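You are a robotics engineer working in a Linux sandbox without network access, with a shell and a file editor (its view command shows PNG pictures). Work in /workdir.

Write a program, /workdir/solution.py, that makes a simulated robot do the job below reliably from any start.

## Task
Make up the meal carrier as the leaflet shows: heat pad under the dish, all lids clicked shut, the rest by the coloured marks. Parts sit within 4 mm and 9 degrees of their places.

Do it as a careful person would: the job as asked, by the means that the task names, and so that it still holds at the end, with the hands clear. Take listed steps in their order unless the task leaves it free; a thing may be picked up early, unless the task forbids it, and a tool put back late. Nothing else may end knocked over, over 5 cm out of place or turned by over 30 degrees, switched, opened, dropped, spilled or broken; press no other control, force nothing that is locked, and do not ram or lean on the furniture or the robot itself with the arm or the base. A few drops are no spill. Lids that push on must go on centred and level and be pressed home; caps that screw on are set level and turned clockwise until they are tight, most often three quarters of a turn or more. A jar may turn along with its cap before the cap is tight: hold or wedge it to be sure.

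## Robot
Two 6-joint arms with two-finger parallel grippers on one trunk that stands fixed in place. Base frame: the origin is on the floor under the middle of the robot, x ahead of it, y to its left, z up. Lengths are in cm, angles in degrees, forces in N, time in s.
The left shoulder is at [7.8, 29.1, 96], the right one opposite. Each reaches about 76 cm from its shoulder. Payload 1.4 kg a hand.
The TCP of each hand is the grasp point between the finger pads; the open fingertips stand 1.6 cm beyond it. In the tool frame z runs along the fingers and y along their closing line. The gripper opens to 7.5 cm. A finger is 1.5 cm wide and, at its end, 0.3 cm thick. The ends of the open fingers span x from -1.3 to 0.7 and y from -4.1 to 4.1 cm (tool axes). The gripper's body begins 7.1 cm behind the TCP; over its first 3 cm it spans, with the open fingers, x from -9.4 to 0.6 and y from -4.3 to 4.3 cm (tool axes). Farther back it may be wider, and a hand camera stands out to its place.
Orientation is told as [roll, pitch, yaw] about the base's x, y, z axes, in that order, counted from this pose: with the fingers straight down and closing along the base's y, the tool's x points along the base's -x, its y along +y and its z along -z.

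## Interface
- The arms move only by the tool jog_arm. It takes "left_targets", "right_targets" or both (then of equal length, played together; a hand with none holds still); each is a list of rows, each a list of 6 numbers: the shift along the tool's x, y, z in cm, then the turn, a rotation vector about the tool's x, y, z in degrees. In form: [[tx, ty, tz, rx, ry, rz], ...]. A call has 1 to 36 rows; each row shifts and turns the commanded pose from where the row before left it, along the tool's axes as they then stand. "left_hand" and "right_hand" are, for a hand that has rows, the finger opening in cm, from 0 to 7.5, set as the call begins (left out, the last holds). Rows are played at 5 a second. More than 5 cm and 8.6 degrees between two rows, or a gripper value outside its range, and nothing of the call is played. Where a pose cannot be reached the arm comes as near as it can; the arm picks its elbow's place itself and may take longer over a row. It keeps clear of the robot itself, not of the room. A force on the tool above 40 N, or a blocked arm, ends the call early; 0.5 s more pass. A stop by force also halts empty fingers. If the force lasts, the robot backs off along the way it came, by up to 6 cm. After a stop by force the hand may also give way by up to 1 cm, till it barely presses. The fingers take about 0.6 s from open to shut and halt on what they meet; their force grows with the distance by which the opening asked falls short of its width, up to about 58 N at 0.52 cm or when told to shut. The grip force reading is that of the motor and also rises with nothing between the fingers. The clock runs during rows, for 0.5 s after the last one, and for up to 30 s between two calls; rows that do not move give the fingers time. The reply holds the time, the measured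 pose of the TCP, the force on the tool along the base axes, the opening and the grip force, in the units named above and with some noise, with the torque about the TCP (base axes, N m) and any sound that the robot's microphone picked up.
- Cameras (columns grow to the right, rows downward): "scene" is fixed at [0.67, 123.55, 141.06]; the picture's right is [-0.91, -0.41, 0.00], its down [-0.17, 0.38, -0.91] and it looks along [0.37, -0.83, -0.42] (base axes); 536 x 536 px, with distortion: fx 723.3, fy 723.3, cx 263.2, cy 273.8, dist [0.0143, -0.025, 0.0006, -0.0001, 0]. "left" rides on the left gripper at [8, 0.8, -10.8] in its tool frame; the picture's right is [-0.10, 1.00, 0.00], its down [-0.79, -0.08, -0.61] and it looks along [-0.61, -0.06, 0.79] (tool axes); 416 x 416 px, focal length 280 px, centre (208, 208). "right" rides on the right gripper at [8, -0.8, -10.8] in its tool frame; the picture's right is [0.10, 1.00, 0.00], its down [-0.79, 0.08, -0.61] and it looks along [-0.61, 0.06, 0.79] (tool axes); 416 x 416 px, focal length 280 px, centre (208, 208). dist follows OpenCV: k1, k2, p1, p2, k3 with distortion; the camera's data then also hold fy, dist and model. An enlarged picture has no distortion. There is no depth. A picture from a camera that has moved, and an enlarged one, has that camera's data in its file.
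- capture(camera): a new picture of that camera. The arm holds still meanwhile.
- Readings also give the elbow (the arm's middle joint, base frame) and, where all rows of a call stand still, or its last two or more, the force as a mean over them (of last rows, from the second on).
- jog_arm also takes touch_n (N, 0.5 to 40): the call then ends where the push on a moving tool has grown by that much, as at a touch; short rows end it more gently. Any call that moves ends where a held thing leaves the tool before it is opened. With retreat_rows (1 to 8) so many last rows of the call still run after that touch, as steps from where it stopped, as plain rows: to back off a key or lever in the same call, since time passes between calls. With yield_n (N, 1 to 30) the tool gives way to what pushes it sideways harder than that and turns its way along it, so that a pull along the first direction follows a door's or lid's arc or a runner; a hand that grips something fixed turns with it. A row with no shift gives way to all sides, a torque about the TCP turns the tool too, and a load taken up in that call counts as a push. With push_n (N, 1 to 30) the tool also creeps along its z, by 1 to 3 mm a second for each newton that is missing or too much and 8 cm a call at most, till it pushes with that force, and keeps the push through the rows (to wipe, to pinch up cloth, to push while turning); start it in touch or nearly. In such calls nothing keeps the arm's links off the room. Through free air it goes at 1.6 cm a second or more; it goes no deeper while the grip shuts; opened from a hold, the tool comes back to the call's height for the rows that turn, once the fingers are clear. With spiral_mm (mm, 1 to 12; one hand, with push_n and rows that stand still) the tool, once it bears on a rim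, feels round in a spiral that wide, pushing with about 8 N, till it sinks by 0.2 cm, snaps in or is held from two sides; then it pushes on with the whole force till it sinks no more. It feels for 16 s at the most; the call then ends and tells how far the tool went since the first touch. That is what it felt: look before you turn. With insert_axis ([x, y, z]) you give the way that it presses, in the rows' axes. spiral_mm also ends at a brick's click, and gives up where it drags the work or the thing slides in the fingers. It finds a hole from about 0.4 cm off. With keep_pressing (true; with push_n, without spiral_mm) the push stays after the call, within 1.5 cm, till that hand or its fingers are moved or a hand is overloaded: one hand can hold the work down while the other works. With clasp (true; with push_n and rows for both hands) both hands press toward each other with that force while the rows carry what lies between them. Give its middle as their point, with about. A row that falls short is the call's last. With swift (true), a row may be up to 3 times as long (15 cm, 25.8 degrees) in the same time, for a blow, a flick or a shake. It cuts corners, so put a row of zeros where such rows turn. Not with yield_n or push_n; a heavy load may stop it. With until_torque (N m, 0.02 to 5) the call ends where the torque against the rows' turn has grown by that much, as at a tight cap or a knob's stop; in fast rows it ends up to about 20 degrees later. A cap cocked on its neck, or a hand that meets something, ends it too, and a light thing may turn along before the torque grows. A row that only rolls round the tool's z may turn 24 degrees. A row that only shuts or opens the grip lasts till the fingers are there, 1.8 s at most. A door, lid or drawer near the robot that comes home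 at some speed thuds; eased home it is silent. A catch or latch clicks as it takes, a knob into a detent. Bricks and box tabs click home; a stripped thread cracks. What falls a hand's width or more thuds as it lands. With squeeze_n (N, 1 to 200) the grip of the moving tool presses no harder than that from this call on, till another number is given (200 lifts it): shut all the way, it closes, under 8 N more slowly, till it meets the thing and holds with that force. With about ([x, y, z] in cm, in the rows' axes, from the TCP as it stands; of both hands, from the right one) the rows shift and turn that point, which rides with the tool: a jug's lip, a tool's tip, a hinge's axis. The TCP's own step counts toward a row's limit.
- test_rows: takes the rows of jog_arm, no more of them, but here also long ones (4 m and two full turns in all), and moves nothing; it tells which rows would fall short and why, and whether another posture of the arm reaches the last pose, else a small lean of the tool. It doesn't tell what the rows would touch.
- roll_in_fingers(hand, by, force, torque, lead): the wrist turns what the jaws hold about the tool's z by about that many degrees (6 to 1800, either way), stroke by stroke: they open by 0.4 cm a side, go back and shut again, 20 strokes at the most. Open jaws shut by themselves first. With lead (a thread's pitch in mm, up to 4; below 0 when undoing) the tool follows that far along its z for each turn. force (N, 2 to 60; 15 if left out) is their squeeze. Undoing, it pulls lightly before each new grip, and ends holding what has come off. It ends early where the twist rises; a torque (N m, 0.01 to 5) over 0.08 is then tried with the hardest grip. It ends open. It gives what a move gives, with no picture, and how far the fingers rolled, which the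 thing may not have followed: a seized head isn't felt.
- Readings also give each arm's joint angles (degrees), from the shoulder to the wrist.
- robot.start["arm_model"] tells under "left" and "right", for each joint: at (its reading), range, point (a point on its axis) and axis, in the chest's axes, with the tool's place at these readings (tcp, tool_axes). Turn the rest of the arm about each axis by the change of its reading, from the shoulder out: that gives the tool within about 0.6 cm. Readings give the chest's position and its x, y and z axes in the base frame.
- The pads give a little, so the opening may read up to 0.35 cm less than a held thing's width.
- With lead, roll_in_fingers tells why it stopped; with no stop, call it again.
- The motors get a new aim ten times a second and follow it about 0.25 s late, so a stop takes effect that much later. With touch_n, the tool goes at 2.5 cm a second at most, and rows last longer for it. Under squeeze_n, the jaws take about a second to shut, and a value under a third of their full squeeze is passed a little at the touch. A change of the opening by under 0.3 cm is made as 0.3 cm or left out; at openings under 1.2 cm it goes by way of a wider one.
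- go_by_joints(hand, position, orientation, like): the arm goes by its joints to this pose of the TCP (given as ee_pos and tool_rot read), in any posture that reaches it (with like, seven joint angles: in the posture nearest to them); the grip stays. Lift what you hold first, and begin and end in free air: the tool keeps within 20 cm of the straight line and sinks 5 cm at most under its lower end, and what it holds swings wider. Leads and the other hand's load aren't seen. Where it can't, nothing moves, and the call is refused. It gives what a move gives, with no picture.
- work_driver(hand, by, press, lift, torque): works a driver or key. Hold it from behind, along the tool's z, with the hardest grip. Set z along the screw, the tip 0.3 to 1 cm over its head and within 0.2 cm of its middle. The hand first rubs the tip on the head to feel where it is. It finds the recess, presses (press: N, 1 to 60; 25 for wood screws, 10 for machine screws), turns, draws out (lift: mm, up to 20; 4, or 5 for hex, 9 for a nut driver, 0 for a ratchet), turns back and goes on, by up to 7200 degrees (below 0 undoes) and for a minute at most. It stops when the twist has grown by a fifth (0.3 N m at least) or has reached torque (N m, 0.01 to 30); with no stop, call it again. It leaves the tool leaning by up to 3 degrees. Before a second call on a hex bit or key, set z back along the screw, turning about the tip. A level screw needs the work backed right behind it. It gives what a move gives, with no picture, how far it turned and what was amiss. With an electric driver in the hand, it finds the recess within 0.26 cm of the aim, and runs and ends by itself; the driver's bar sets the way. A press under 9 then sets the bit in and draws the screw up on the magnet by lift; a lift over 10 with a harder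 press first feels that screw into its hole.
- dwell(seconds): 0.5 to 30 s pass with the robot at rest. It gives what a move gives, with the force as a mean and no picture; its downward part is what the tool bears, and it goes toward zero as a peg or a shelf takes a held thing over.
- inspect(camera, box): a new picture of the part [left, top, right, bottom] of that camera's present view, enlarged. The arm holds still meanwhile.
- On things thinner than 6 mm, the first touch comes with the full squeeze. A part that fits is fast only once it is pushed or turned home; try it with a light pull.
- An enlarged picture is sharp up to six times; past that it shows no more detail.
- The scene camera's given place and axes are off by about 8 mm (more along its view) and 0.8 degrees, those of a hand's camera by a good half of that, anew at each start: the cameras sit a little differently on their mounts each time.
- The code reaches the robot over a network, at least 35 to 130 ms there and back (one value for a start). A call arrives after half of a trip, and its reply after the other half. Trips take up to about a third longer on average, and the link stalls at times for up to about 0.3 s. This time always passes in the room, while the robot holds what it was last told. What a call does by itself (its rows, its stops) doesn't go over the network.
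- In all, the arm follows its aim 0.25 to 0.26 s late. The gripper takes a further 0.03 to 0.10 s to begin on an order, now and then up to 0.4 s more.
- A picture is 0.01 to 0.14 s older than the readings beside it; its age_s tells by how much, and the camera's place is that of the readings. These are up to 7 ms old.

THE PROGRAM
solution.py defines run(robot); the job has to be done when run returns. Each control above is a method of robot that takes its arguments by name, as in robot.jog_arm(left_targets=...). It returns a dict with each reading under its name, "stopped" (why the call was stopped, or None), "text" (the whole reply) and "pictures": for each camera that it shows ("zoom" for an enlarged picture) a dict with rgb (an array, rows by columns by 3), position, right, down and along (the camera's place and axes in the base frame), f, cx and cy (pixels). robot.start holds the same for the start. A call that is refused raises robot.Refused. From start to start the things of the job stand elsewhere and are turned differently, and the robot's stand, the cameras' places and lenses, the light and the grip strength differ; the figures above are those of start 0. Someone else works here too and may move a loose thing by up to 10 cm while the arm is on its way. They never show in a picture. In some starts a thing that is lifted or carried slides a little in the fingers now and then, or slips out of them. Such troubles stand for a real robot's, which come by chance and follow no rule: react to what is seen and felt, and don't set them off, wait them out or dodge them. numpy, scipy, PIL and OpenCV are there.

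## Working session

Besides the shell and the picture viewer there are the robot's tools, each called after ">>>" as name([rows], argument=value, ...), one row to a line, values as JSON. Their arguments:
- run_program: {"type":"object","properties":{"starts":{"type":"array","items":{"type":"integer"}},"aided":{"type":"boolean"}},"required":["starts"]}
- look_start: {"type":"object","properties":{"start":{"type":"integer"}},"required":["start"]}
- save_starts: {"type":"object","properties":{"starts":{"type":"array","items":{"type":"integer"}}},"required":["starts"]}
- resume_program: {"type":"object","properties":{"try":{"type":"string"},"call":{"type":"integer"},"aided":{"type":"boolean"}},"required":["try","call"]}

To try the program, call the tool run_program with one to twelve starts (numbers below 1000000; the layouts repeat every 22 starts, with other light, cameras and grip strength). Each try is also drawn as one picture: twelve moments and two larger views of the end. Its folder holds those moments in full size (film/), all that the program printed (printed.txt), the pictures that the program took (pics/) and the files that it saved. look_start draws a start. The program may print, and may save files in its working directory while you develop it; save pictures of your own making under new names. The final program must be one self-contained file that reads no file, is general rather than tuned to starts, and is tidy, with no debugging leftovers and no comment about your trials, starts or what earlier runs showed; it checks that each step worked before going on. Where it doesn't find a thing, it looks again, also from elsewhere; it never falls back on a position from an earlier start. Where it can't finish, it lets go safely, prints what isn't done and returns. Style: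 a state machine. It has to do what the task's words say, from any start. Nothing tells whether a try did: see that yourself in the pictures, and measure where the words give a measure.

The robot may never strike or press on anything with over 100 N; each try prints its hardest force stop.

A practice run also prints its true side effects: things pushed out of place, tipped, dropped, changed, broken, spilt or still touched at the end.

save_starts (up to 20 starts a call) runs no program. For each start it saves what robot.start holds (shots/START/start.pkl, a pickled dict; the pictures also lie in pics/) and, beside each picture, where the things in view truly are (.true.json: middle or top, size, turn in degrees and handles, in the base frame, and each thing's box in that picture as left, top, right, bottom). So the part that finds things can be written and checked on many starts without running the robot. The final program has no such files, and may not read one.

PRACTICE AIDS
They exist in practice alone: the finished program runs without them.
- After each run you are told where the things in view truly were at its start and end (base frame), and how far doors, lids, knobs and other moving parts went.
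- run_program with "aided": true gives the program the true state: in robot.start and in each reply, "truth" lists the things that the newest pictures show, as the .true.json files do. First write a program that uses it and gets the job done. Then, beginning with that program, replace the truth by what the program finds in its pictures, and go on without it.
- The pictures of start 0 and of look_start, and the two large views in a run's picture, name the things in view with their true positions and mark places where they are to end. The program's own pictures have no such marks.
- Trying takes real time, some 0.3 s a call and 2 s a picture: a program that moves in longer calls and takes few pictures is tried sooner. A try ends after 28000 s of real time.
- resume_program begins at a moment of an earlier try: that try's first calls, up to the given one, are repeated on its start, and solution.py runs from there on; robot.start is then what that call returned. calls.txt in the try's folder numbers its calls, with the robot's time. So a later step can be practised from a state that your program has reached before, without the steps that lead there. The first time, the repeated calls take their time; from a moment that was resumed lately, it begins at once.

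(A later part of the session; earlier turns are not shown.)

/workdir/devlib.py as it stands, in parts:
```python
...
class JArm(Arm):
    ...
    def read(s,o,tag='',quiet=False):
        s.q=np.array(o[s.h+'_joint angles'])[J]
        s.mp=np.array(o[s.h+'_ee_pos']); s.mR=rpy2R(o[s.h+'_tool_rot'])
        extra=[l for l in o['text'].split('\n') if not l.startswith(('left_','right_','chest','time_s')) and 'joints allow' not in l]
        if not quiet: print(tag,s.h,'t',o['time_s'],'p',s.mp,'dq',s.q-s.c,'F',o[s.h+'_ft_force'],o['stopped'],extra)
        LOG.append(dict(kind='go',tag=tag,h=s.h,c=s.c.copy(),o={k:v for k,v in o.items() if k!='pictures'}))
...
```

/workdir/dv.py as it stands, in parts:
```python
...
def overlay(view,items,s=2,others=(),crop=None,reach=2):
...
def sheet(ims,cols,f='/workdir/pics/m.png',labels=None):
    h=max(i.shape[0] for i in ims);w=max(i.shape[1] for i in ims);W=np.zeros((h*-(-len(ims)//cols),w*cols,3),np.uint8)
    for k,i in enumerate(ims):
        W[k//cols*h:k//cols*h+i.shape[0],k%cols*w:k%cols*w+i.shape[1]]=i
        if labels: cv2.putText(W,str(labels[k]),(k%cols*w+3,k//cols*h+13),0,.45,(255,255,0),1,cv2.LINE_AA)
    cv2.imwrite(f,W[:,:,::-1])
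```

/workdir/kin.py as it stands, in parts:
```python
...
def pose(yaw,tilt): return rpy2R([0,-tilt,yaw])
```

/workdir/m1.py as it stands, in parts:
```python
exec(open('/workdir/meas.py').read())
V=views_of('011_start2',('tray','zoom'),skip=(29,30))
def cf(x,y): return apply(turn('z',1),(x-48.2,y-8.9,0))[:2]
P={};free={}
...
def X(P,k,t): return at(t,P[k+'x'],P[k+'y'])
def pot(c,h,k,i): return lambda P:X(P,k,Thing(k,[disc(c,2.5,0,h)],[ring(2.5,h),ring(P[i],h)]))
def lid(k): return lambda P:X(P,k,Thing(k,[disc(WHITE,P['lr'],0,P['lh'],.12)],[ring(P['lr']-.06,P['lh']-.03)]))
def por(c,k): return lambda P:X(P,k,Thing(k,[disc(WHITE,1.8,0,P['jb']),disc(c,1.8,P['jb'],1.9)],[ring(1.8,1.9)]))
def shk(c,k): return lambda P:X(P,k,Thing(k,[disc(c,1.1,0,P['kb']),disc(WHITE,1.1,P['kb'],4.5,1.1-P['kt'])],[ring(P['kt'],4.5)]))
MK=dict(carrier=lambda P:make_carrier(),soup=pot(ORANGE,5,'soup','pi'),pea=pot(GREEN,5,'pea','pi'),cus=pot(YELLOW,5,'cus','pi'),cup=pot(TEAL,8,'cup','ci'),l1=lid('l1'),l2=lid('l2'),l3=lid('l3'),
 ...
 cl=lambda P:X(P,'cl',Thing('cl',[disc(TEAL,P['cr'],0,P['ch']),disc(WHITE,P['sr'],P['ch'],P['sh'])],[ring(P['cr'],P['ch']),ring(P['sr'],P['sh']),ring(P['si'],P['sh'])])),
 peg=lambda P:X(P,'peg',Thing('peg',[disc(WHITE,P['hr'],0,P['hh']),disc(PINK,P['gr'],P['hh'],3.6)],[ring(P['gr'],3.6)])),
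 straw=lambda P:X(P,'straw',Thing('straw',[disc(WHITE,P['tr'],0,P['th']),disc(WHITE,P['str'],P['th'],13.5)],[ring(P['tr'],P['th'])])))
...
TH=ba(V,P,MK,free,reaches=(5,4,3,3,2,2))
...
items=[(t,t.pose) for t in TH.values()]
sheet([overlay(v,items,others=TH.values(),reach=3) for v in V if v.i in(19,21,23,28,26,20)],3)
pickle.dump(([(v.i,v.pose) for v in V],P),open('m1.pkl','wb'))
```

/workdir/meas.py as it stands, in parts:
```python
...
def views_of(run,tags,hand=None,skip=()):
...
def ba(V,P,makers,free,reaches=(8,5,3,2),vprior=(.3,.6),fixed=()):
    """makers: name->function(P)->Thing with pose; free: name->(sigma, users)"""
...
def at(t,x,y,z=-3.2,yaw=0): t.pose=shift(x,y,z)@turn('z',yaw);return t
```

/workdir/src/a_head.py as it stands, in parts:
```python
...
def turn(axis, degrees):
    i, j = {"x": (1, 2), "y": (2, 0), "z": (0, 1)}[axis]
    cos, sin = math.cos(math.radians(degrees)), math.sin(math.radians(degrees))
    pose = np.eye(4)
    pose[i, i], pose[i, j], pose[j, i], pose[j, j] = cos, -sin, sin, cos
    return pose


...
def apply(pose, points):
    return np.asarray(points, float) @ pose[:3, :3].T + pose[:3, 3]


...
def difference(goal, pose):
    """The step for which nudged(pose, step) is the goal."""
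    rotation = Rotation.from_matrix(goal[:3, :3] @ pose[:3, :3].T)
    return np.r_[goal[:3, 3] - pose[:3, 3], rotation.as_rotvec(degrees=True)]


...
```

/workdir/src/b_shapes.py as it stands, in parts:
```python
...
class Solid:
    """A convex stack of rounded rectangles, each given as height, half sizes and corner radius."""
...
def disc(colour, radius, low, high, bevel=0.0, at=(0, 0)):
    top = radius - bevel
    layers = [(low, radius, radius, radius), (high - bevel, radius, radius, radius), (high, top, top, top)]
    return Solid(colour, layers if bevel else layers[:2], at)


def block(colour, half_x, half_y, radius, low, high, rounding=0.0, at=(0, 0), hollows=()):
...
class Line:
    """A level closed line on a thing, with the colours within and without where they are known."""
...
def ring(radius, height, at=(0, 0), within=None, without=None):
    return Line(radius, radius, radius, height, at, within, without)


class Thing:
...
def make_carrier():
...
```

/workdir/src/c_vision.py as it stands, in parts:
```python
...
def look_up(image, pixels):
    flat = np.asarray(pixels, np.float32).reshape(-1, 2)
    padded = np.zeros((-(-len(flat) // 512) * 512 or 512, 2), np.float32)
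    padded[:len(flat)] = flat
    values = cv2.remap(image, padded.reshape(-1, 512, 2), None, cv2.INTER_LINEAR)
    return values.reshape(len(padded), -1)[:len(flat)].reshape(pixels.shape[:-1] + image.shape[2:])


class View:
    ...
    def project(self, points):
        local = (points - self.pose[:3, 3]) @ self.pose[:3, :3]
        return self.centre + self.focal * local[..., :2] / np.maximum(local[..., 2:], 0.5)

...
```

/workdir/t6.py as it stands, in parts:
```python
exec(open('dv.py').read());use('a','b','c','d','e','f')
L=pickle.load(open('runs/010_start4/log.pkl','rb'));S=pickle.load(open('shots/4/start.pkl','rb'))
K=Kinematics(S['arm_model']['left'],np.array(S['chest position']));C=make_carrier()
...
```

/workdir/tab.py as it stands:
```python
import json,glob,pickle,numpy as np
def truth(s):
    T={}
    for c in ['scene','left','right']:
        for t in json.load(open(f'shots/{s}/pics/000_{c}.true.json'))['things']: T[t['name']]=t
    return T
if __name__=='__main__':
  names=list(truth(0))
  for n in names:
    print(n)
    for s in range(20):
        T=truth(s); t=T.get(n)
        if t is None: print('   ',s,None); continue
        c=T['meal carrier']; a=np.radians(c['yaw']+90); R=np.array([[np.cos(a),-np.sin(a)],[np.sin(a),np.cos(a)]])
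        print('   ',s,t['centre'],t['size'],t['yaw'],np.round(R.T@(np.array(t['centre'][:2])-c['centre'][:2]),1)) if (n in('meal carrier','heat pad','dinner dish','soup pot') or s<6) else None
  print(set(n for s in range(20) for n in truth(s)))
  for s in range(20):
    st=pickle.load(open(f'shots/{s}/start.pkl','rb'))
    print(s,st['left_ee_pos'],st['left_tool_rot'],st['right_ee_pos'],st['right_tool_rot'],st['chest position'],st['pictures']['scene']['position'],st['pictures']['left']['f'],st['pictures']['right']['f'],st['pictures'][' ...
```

View /workdir/pics/m.png

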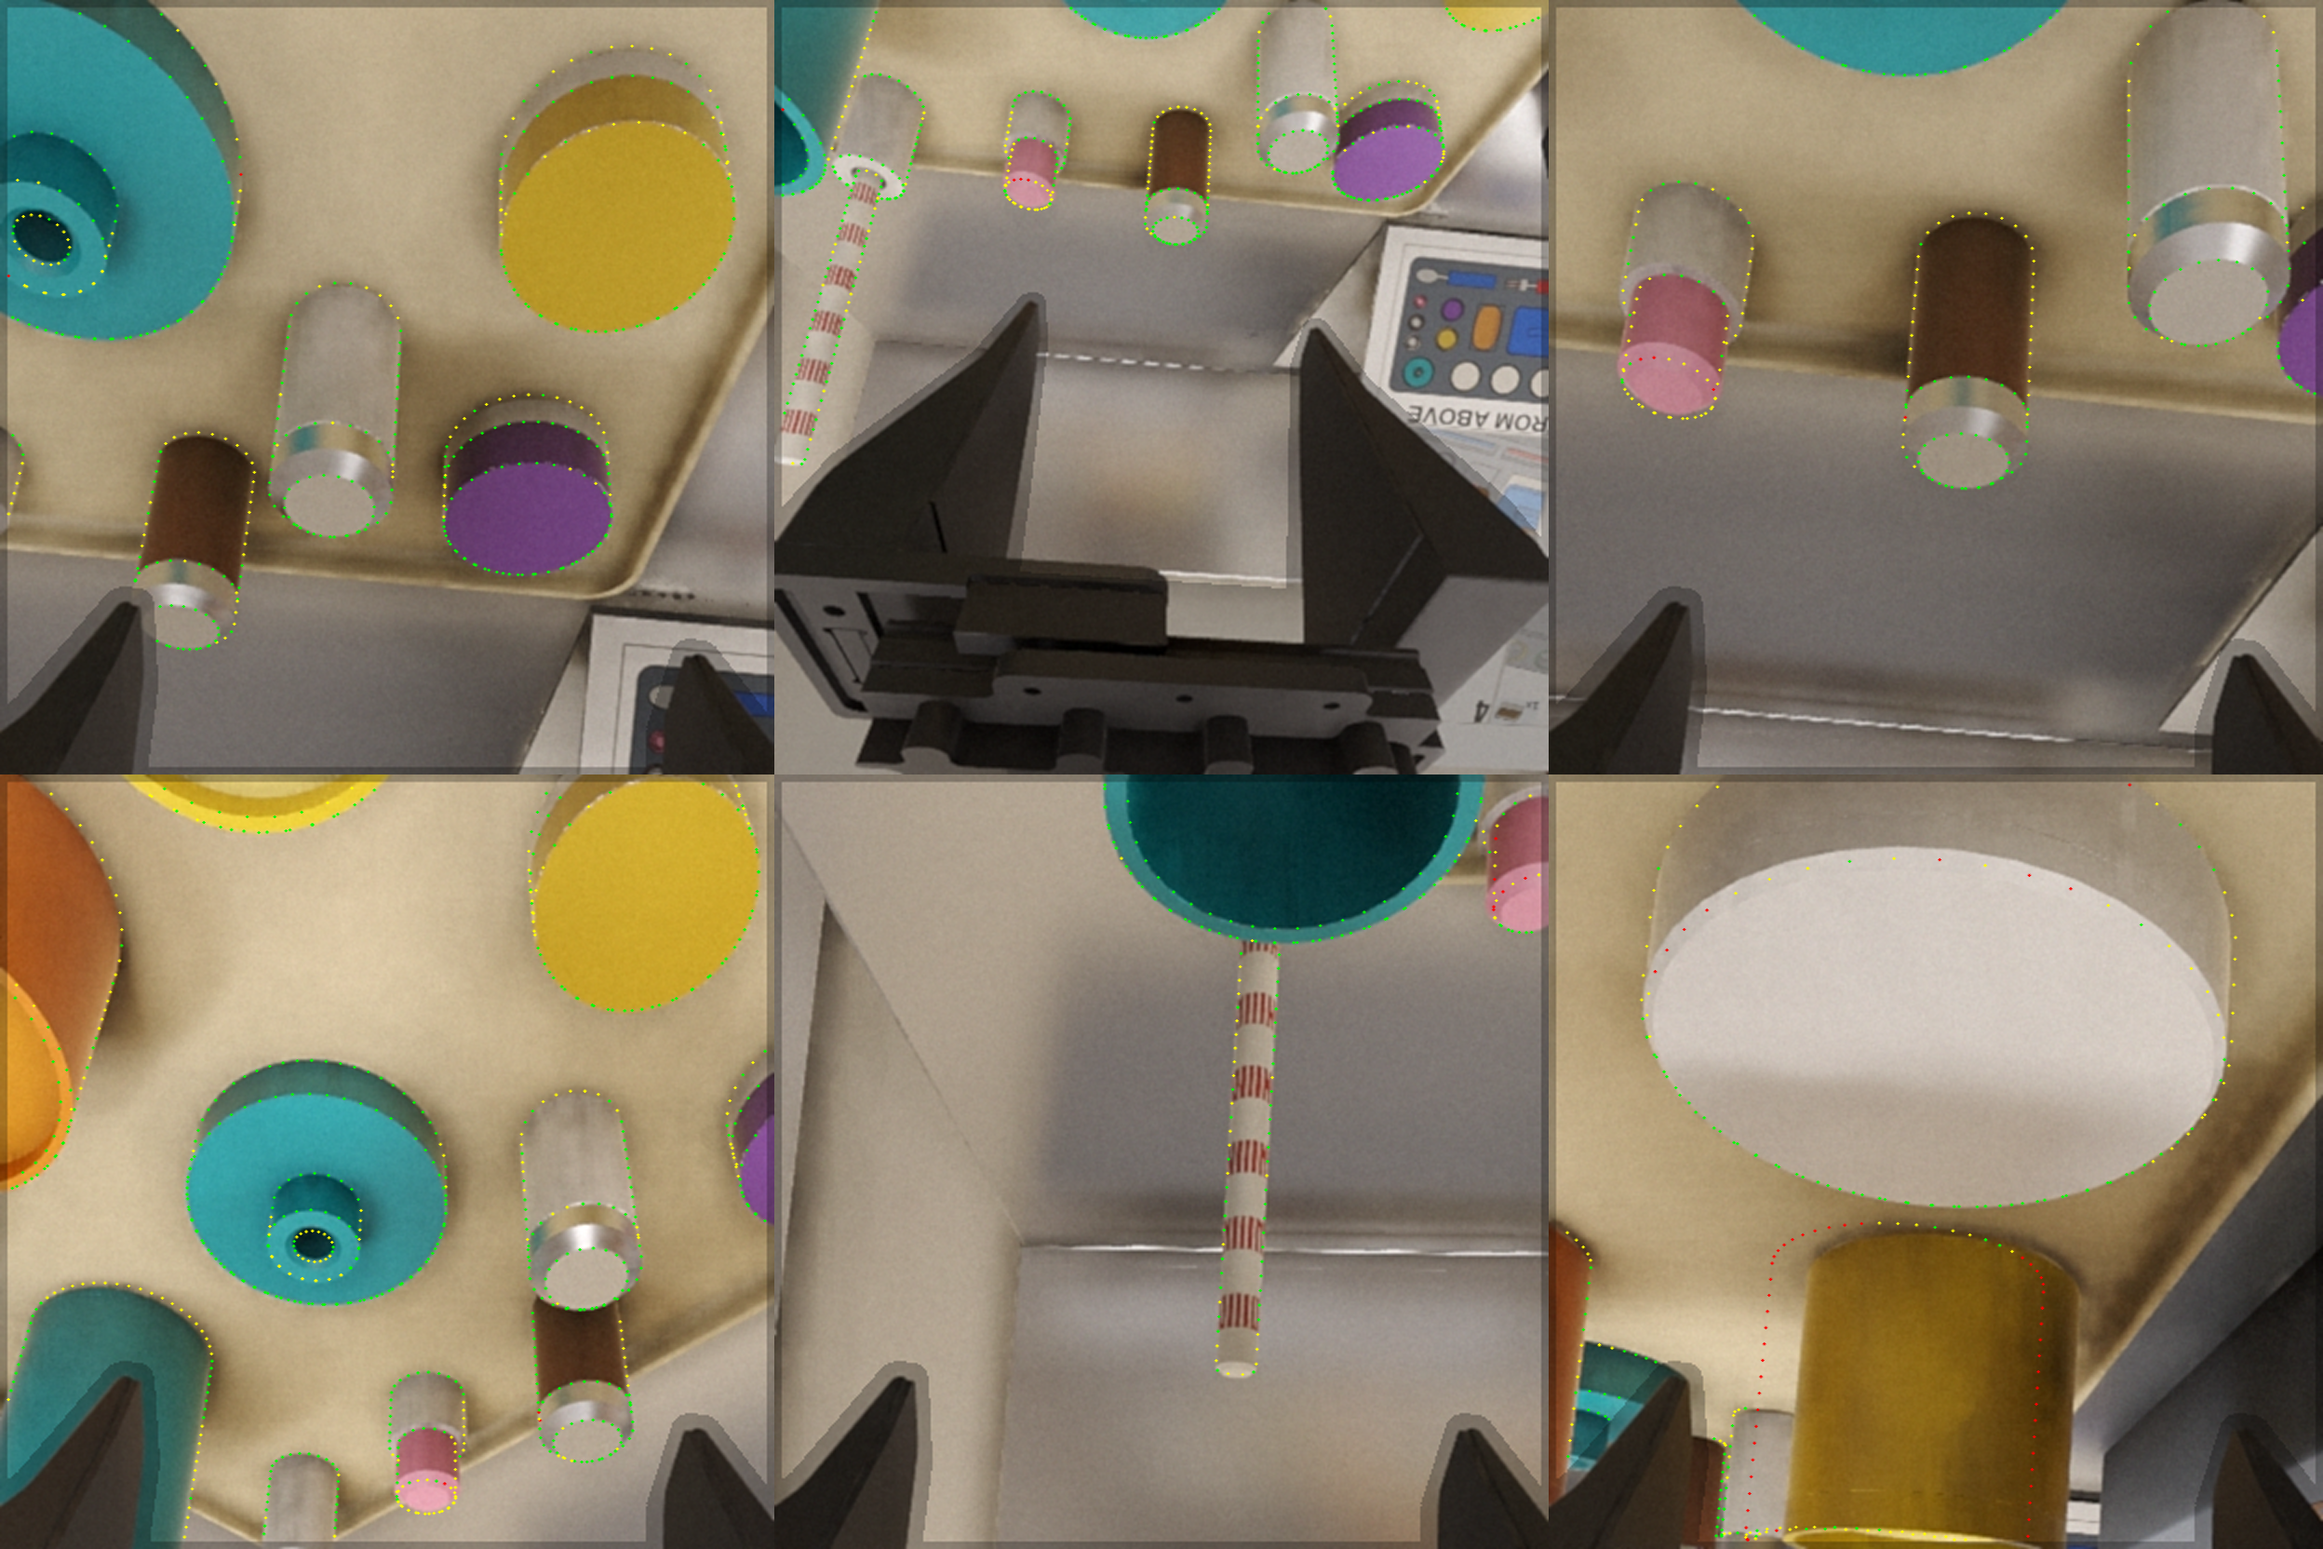

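```bash
cd /workdir; python3 - <<'EOF'
s=open('m1.py').read()
s=s.replace("skip=(29,30)","skip=(27,28,29,30)")
s=s.replace("S=dict(","S=dict(pb=2.4,pt=2.5,ph=5,cb=2.4,ct=2.5,chh=8,j0=1.7,j1=1.75,j2=1.8,jh=1.9,kr=1.0,kc=1.1,kh=4.5,kv=.3,gt=3.5,gb=.1,")
s=s.replace("lr=2.8","lr=2.95").replace("cr=2.8","cr=2.9")
s=s.replace("def pot(c,h,k,i): return lambda P:X(P,k,Thing(k,[disc(c,2.5,0,h)],[ring(2.5,h),ring(P[i],h)]))",
"def cone(c,r0,r1,z0,z1): return Solid(c,[(z0,r0,r0,r0),(z1,r1,r1,r1)])\ndef pot(c,h,k,i):\n    b,t,h=('pb','pt','ph') if h==5 else ('cb','ct','chh')\n    return lambda P:X(P,k,Thing(k,[cone(c,P[b],P[t],0,P[h])],[ring(P[t],P[h]),ring(P[i],P[h])]))")
s=s.replace("[disc(WHITE,1.8,0,P['jb']),disc(c,1.8,P['jb'],1.9)],[ring(1.8,1.9)]","[cone(WHITE,P['j0'],P['j1'],0,P['jb']),cone(c,P['j1'],P['j2'],P['jb'],P['jh'])],[ring(P['j2'],P['jh'])]")
s=s.replace("[disc(c,1.1,0,P['kb']),disc(WHITE,1.1,P['kb'],4.5,1.1-P['kt'])],[ring(P['kt'],4.5)]","[disc(c,P['kr'],0,P['kb']),disc(WHITE,P['kc'],P['kb'],P['kh'],P['kv'])],[ring(P['kt'],P['kh'])]")
s=s.replace("disc(PINK,P['gr'],P['hh'],3.6)],[ring(P['gr'],3.6)]","disc(PINK,P['gr'],P['hh'],P['gt'],P['gb'])],[]")
s=s.replace("sheet([overlay(v,items,others=TH.values(),reach=3) for v in V if v.i in(19,21,23,28,26,20)],3)","sheet([overlay(v,items,others=TH.values(),reach=3) for v in V if v.i in(16,19,21,24)],2)")
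open('m1.py','w').write(s)
EOF
time python3 m1.py
```

```text
{'l1x': (-10.64, 0.01), 'l1y': (-24.78, 0.01), 'l2x': (-10.57, 0.01), 'l2y': (-33.12, 0.01), 'l3x': (-10.5, 0.01), 'l3y': (-41.47, 0.01), 'clx': (6.07, 0.0), 'cly': (-32.98, 0.0)}
{'carrier': [1281, 1084], 'soup': [1247, 669], 'pea': [670, 371], 'cus': [958, 575], 'cup': [1001, 607], 'l1': [503, 400], 'l2': [680, 504], 'l3': [422, 296], 'but': [820, 615], 'jam': [906, 731], 'salt': [839, 379], 'pep': [879, 520], 'cl': [1661, 1186], 'peg': [651, 367], 'straw': [810, 436]}
{'soupx': (-2.24, 0.01), 'soupy': (-33.02, 0.01), 'peax': (-2.19, 0.01), 'peay': (-41.33, 0.01), 'cusx': (-2.3, 0.01), 'cusy': (-24.71, 0.01), 'cupx': (6.12, 0.01), 'cupy': (-41.27, 0.01), 'strawx': (13.53, 0.02), 'strawy': (-41.92, 0.01), 'butx': (5.19, 0.01), 'buty': (-23.97, 0.01), 'jamx': (12.01, 0.01), 'jamy': (-23.92, 0.01), 'saltx': (9.15, 0.01), 'salty': (-28.13, 0.01), 'pepx': (13.38, 0.01), 'pepy': (-31.12, 0.01), 'pegx': (13.49, 0.02), 'pegy': (-36.42, 0.01), 'l1x': (-10.61, 0.01), 'l1y': (-24.74, 0.01), 'l2x': (-10.56, 0.01), 'l2y': (-33.08, 0.01), 'l3x': (-10.51, 0.02), 'l3y': (-41.42, 0.02), 'clx': (6.07, 0.01), 'cly': (-32.96, 0.01), 'pb': (2.4, 0.0), 'pt': (2.5, 0.0), 'ph': (4.96, 0.01), 'cb': (2.37, 0.01), 'ct': (2.49, 0.0), 'chh': (7.96, 0.01), 'j0': (1.69, 0.01), 'j1': (1.75, 0.01), 'j2': (1.8, 0.0), 'jh': (1.87, 0.01), 'kr': (1.06, 0.01), 'kc': (1.11, 0.01), 'kh': (4.45, 0.01), 'kv': (0.31, 0.01), 'gt': (3.53, 0.07), 'gb': (0.19, 0.08), 'pi': (2.31, 0.0), 'ci': (2.18, 0.01), 'lr': (2.95, 0.0), 'lh': (1.05, 0.01), 'cr': (2.89, 0.0), 'ch': (1.13, 0.01), 'sr': (0.99, 0.01), 'sh': (2.32, 0.01), 'si': (0.43, 0.01), 'jb': (0.7, 0.02), 'kb': (3.54, 0.01), 'kt': (0.81, 0.0), 'gr': (0.87, 0.01), 'gh': (1.8, 0.3), 'hr': (1.11, 0.01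), 'hh': (1.8, 0.02), 'tr': (1.11, 0.01), 'th': (3.48, 0.02), 'str': (0.4, 0.0)}
{'carrier': [1282, 1134], 'soup': [1243, 898], 'pea': [672, 463], 'cus': [959, 741], 'cup': [993, 896], 'l1': [505, 427], 'l2': [680, 544], 'l3': [423, 344], 'but': [820, 728], 'jam': [909, 790], 'salt': [859, 653], 'pep': [890, 760], 'cl': [1668, 1470], 'peg': [665, 562], 'straw': [803, 660]}
10 [ 0.4  -0.08  0.15  0.    0.04  0.41]
11 [ 0.27 -0.04  0.08  0.2  -0.26  0.46]
12 [ 0.28 -0.01  0.16  0.25 -0.24  0.55]
13 [ 0.6  -0.17 -0.06  0.15 -0.35  0.33]
15 [ 0.47 -0.19  0.01  0.33  0.13  0.3 ]
17 [ 0.56 -0.07  0.07  0.09 -0.46  0.41]
18 [ 0.39 -0.    0.14  0.16 -0.23  0.36]
20 [ 0.4   0.01  0.07  0.22 -0.1   0.59]
22 [ 0.13 -0.11  0.19  0.4  -0.5   0.43]
24 [ 0.37 -0.07  0.06  0.22 -0.03  0.42]
25 [ 0.51 -0.08 -0.    0.29 -0.1   0.68]
real	0m12.670s
user	0m13.784s
sys	0m0.200s
```

View /workdir/pics/m.png

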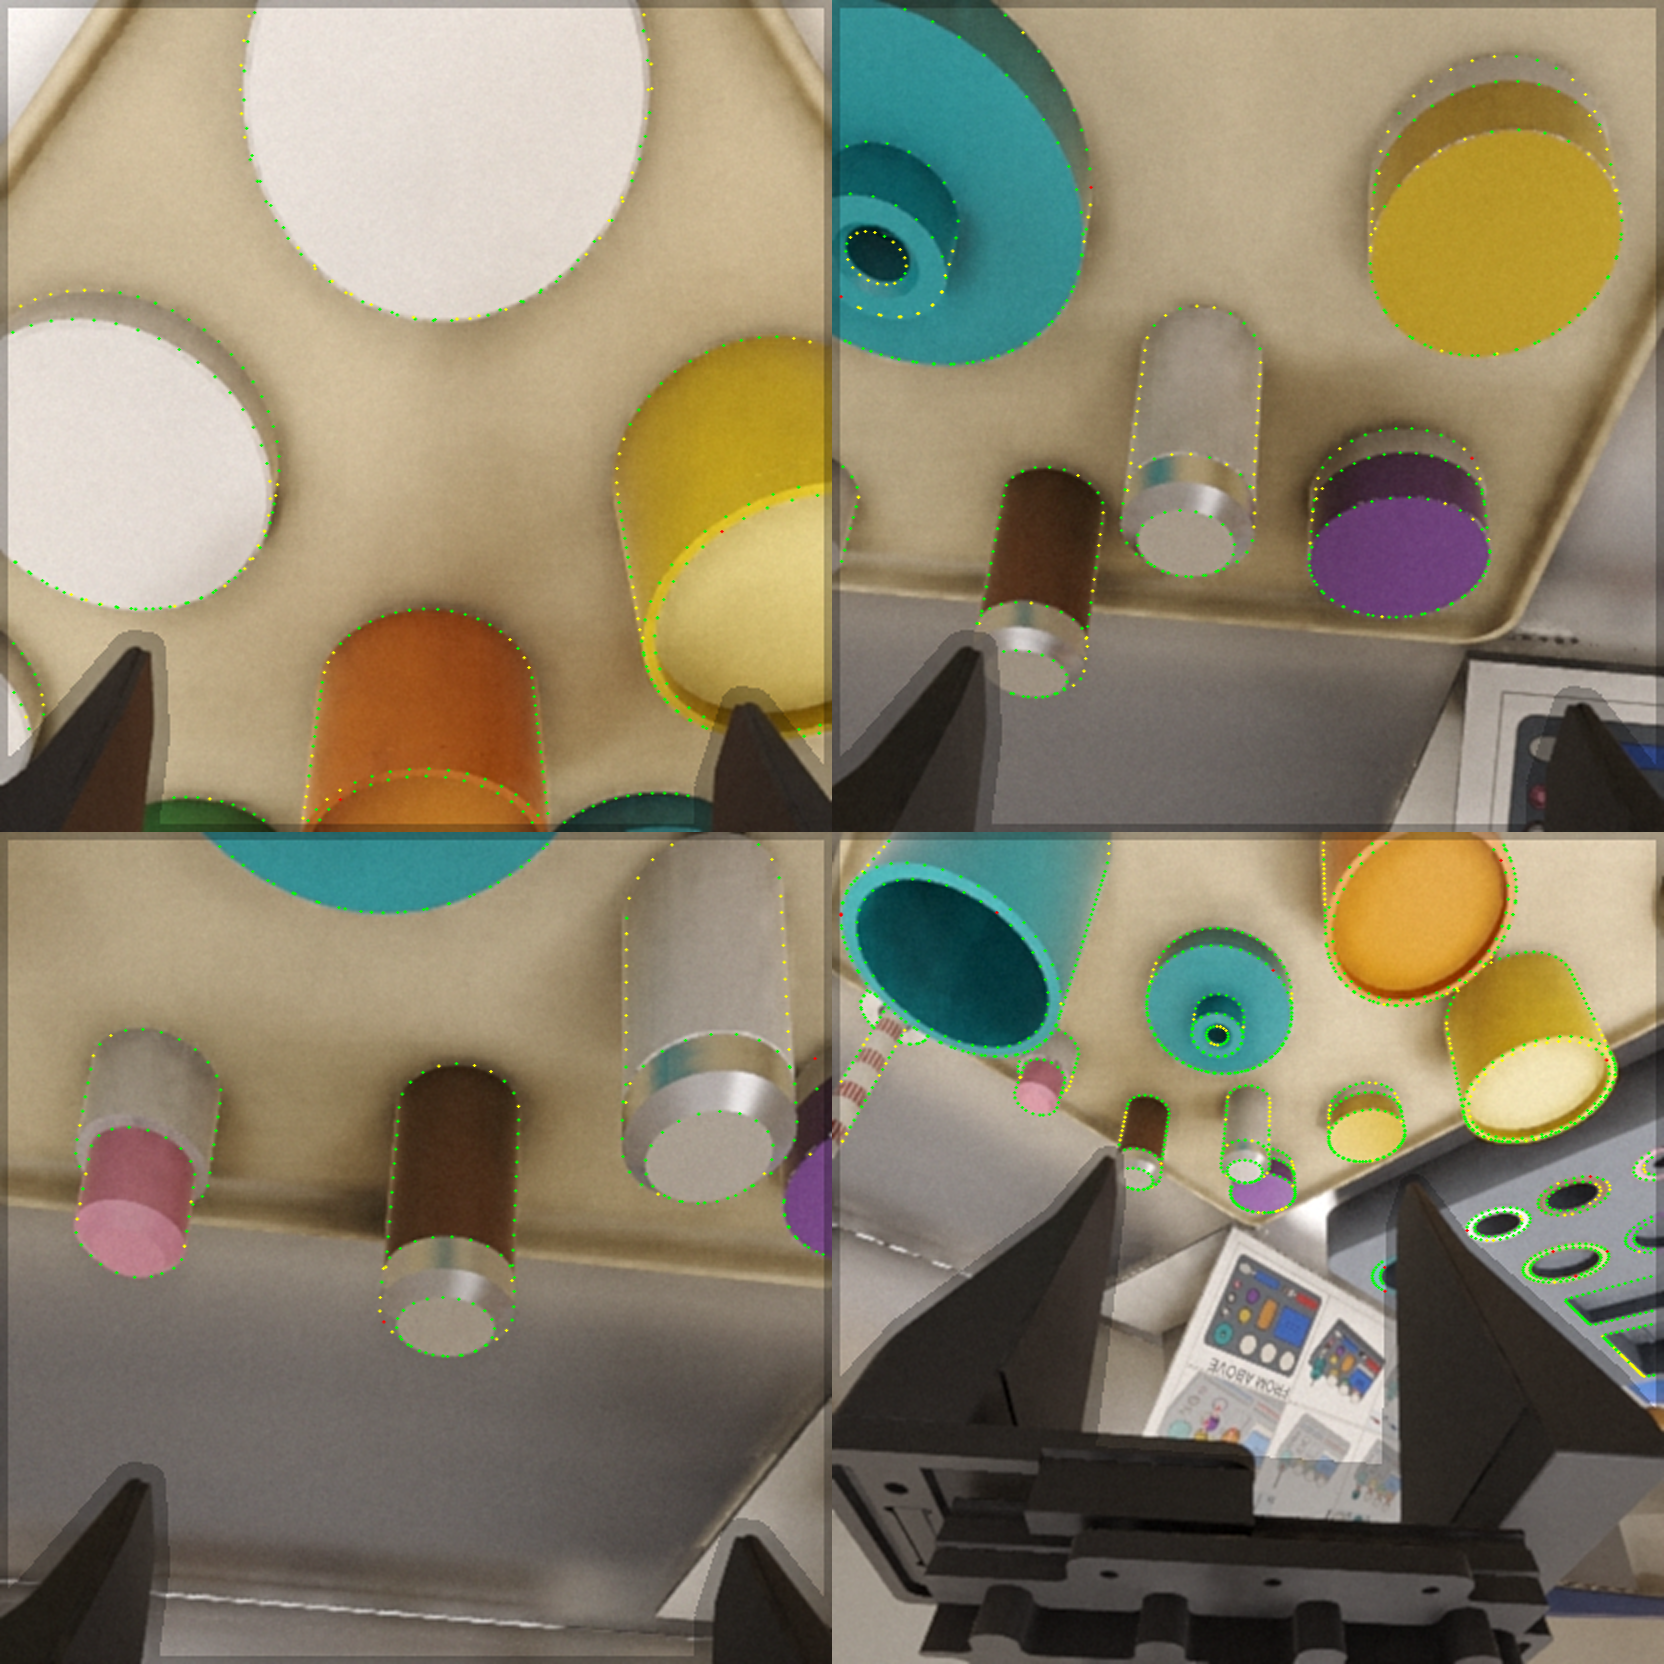

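```bash
cd /workdir; cat > m2.py <<'EOF'
exec(open('/workdir/meas.py').read())
from tab import truth
V=views_of('010_start4',('tray',),'left')[:10]
T=truth(4);c=T['meal carrier']['centre']
def cf(n): return apply(turn('z',1),(T[n]['centre'][0]-c[0],T[n]['centre'][1]-c[1],0))[:2]
P={};free={}
for k,n in dict(pad='heat pad',dish='dinner dish',roll='finger roll',fork='easy grip fork',spoon='easy grip spoon').items():
    P[k+'x'],P[k+'y']=cf(n);free[k+'x']=free[k+'y']=.03;print(k,cf(n),T[n]['yaw'])
P['lidx'],P['lidy']=2.1,28;free['lidx']=free['lidy']=.5
S=dict(pa=2.5,pb=5.4,pr=.6,pn=.35,da=4.25,db=5.75,dr=.9,dw=.25,d0=.1,dp=3.6,la=4.65,lb=6.15,lr=1.2,lh=1.1,ln=.2,ha=.6,hb=2.2,hh=2.9,ra=4.25,rb=2.5,rr=2.2,rn=1.8,sa=4.5,sb=1.,sn=.4,sx=-3.3,sh=2.)
P.update(S);free.update({k:.3 for k in S})
def X(P,k,t): return at(t,P[k+'x'],P[k+'y'])
def dish(P):
    a,b,r,w,t=P['da'],P['db'],P['dr'],P['dw'],P['d0']
    return X(P,'dish',Thing('dish',[Solid(WHITE,[(0,a-t,b-t,r),(4.6,a,b,r)])],[Line(a,b,r,4.6),Line(a-w,b-w,r-w,4.6)]))
def cut(k,c): return lambda P:X(P,k,Thing(k,[block(c,P['sa'],P['sb'],P['sn']+.02,0,P['sh'],P['sn'],at=(P['sx'],0))]))
MK=dict(carrier=lambda P:make_carrier(),
 pad=lambda P:X(P,'pad',Thing('pad',[block(RED,P['pa'],P['pb'],P['pr'],0,1.6,P['pn'])])),dish=dish,
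 lid=lambda P:X(P,'lid',Thing('lid',[block(BLUE,P['la'],P['lb'],P['lr'],0,P['lh'],P['ln']),block(WHITE,P['ha'],P['hb'],.1,P['lh'],P['hh'])],[Line(P['ha'],P['hb'],.1,P['hh'])])),
 roll=lambda P:X(P,'roll',Thing('roll',[block(CRUST,P['ra'],P['rb'],P['rr'],0,4,P['rn'])])),fork=cut('fork',RED),spoon=cut('spoon',BLUE))
ba(V,P,MK,{k:free[k] for k in free if k[:-1] in('lid',) or k in('sa','sx')},reaches=(12,8,5))
TH=ba(V,P,MK,free,reaches=(6,5,4,3,3,2,2))
for v in V: print(v.i,difference(v.pose,v.pose0))
items=[(t,t.pose) for t in TH.values()]
sheet([overlay(v,items,others=TH.values(),reach=3,s=3)[:700] for v in V if v.i in(44,45,46,47,49,50)],2)
pickle.dump(([(v.i,v.pose) for v in V],P),open('m2.pkl','wb'))
EOF
time python3 m2.py
```

```text
pad [11.61 27.91] -91.0
dish [-9.09 27.95] -91.0
roll [ 9.8  40.28] -91.0
fork [-5.75 42.71] -1.0
spoon [-5.66 37.51] -1.0
{'lidx': (2.23, 0.01), 'lidy': (28.06, 0.01), 'sa': (4.7, 0.01), 'sx': (-3.08, 0.01)}
{'carrier': [1216, 1099], 'pad': [771, 405], 'dish': [1364, 945], 'lid': [1291, 665], 'roll': [495, 183], 'fork': [281, 99], 'spoon': [367, 76]}
{'padx': (11.69, 0.02), 'pady': (27.87, 0.01), 'dishx': (-9.01, 0.01), 'dishy': (28.02, 0.01), 'rollx': (9.74, 0.02), 'rolly': (40.23, 0.02), 'forkx': (-5.71, 0.02), 'forky': (42.73, 0.02), 'spoonx': (-5.69, 0.02), 'spoony': (37.52, 0.01), 'lidx': (2.29, 0.01), 'lidy': (28.05, 0.01), 'pa': (2.49, 0.03), 'pb': (5.38, 0.02), 'pr': (0.53, 0.05), 'pn': (0.52, 0.04), 'da': (4.23, 0.01), 'db': (5.72, 0.01), 'dr': (0.74, 0.02), 'dw': (0.26, 0.0), 'd0': (0.04, 0.01), 'dp': (3.6, 0.3), 'la': (4.62, 0.01), 'lb': (6.11, 0.01), 'lr': (1.0, 0.04), 'lh': (1.16, 0.02), 'ln': (0.45, 0.03), 'ha': (0.62, 0.01), 'hb': (2.41, 0.01), 'hh': (2.83, 0.02), 'ra': (4.26, 0.04), 'rb': (2.35, 0.01), 'rr': (2.4, 0.07),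 'rn': (1.12, 0.04), 'sa': (4.65, 0.01), 'sb': (1.19, 0.01), 'sn': (0.54, 0.03), 'sx': (-2.97, 0.03), 'sh': (2.04, 0.03)}
{'carrier': [1214, 1150], 'pad': [764, 716], 'dish': [1364, 1276], 'lid': [1347, 1174], 'roll': [487, 254], 'fork': [282, 280], 'spoon': [378, 359]}
41 [ 0.07 -0.   -0.03 -0.33 -0.18 -0.01]
42 [-0.03 -0.17  0.04  0.07 -0.18  0.01]
43 [-0.16 -0.39  0.2   0.99 -0.09  0.83]
44 [ 0.05 -0.07  0.01 -0.3  -0.1  -0.01]
45 [ 0.02 -0.17 -0.12 -0.08 -0.45  0.06]
46 [-0.09  0.2   0.05 -0.11  0.15  0.41]
47 [-0.07 -0.23 -0.02 -0.25 -0.3  -0.33]
48 [ 0.12 -0.07  0.03 -0.17 -0.14  0.04]
49 [-0.08  0.23 -0.   -0.25  0.14  0.46]
50 [ 0.03 -0.12  0.04 -0.03 -0.11 -0.26]
real	0m5.148s
user	0m6.218s
sys	0m0.217s
```

View /workdir/pics/m.png

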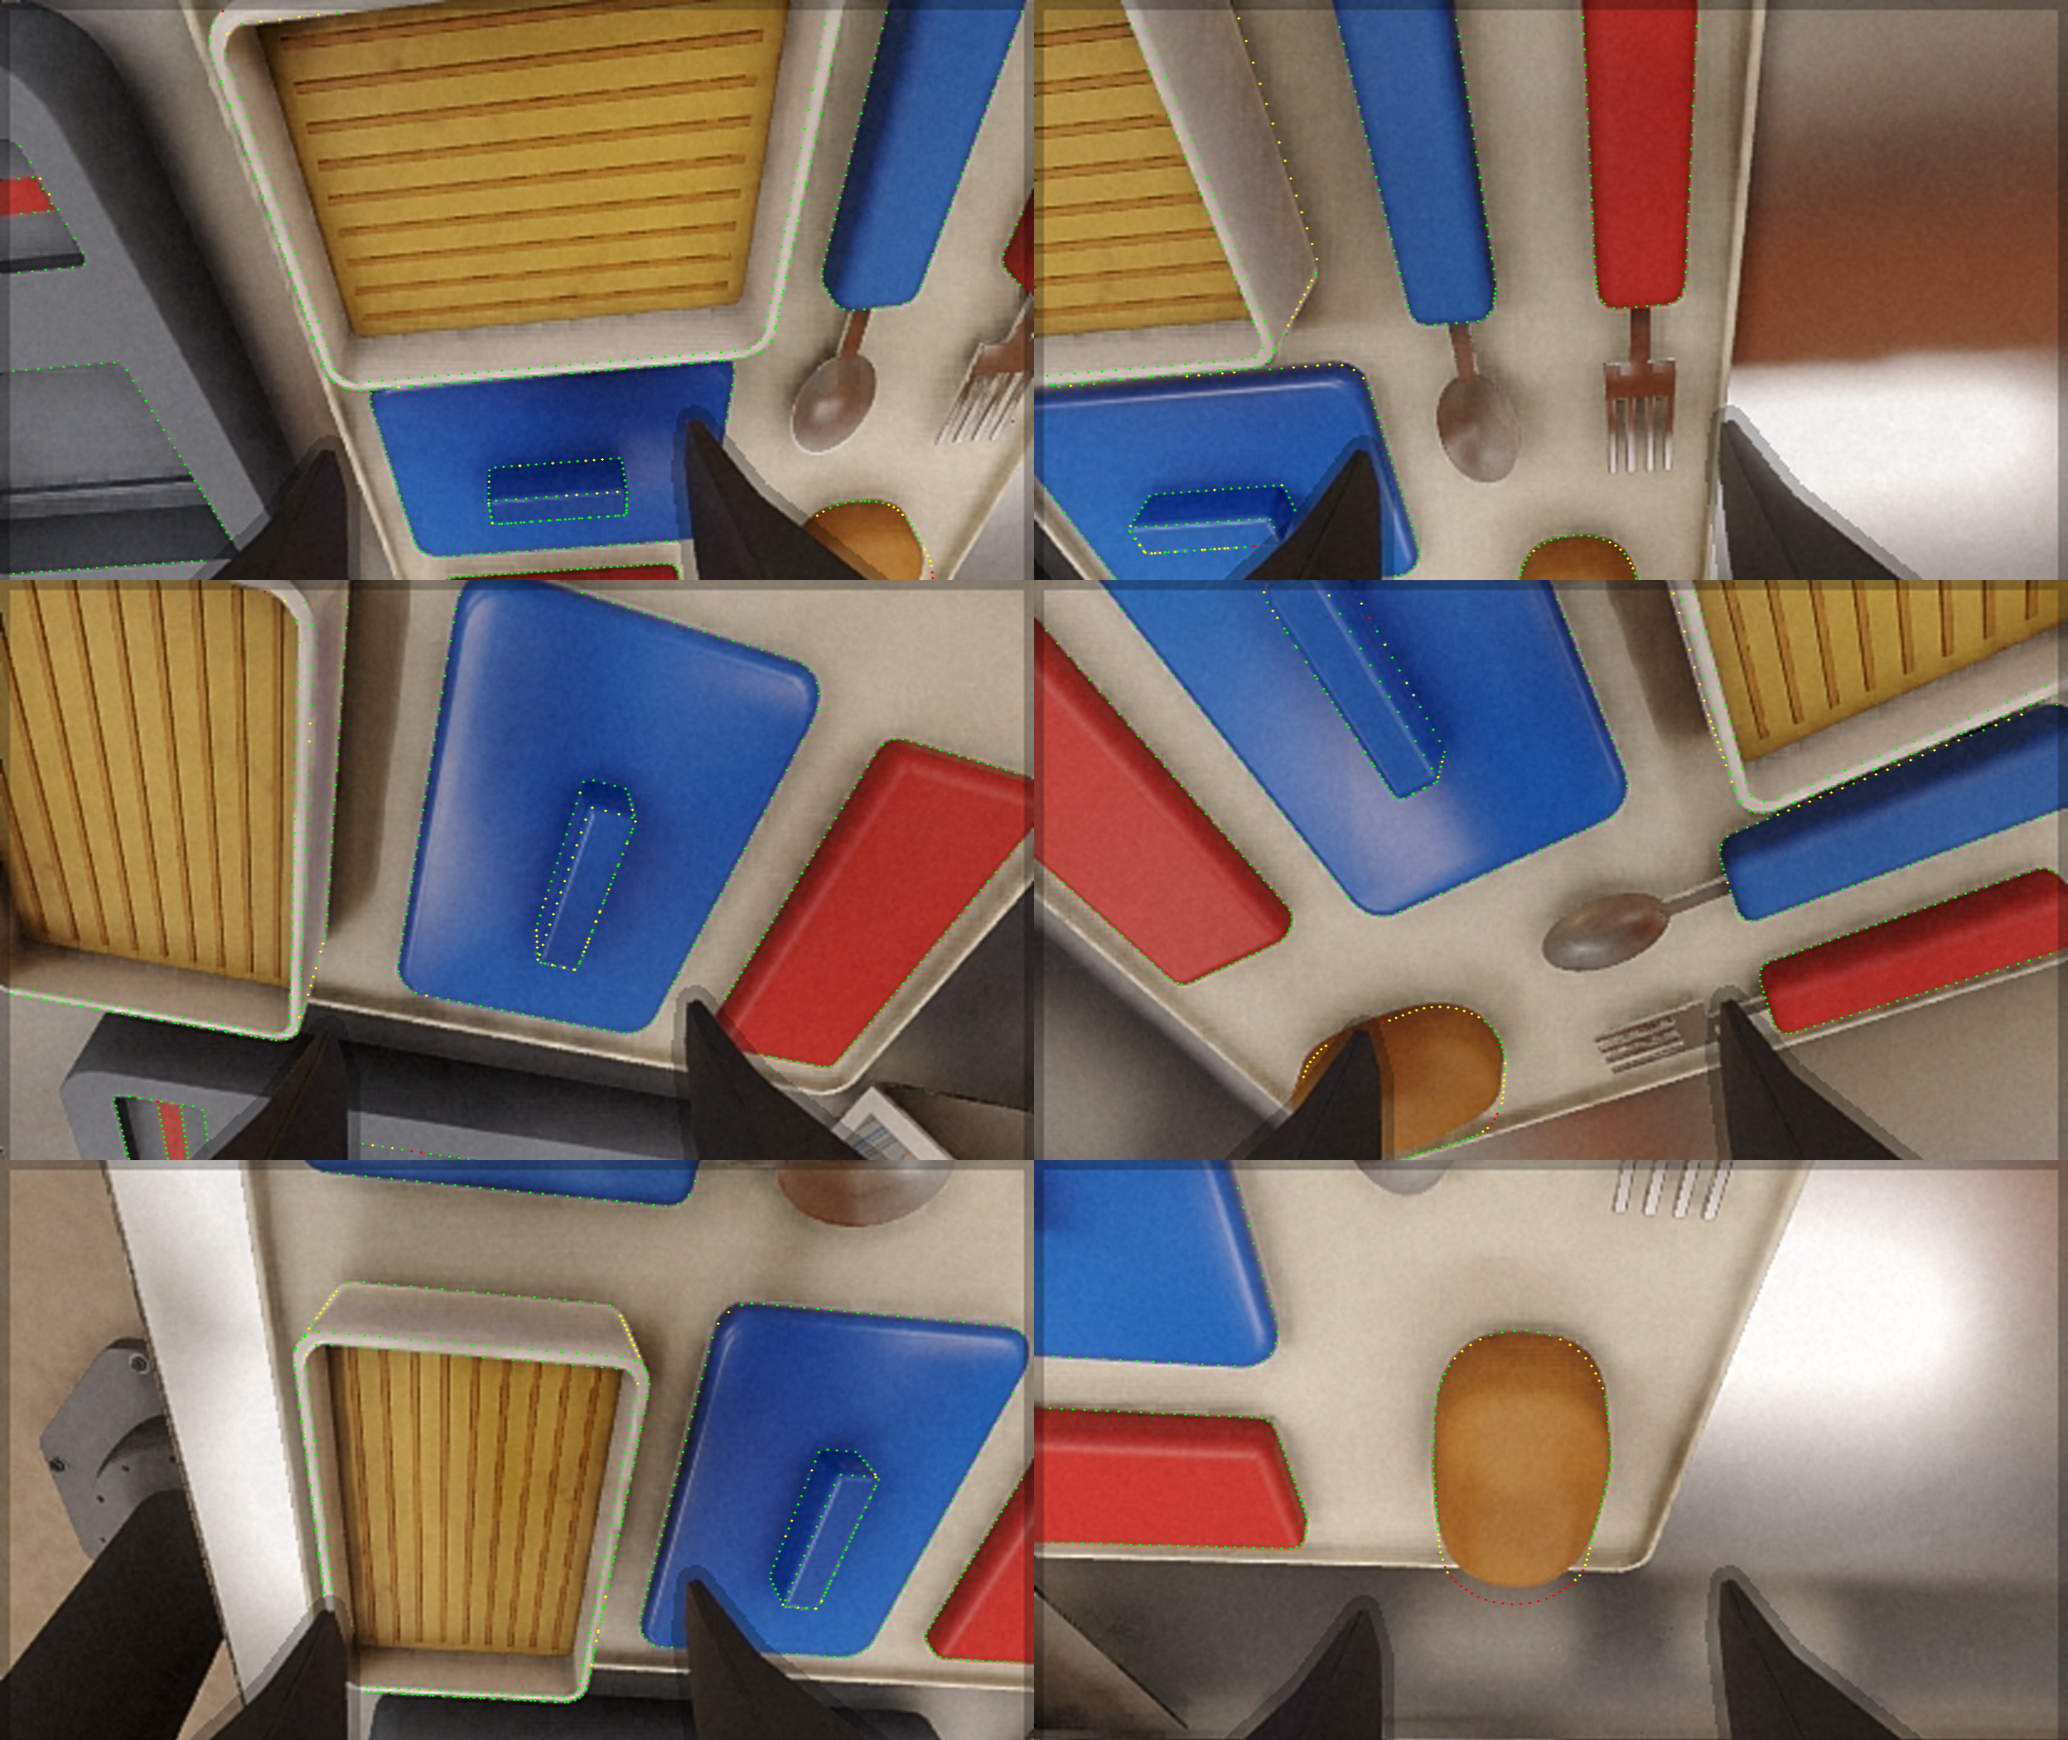

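```bash
cd /workdir; cat > m3.py <<'EOF'
exec(open('/workdir/meas.py').read())
V=views_of('010_start4',('cal',),'left')+views_of('011_start2',('cal',))
def rect(v,z,x0,x1,y0,y1,s=22):
    g=np.mgrid[x1:x0:-1/s,y1:y0:-1/s].transpose(1,2,0);return look_up(v.rgb,v.project(np.dstack([g,np.full(g.shape[:2],z)])))
ims=[]
for k in (0,1,4,5,6,7,8,2):
    v=V[k];im=(255*(rect(v,0,-7,5,-5,18)/255*1.5).clip(0,1)**.8).astype(np.uint8);ims.append(im);print(k,v.pose[:3,3])
sheet(ims,3)
EOF
python3 m3.py
```

```text
0 [-20.91   2.07  27.61]
1 [-14.67  16.39  18.53]
4 [-12.16   0.07  15.98]
5 [-8.03 12.8  18.65]
6 [-1.47 19.89 15.56]
7 [-15.05  -0.51  22.21]
8 [-5.63 22.17 18.63]
2 [-7.42 15.28 15.38]
```

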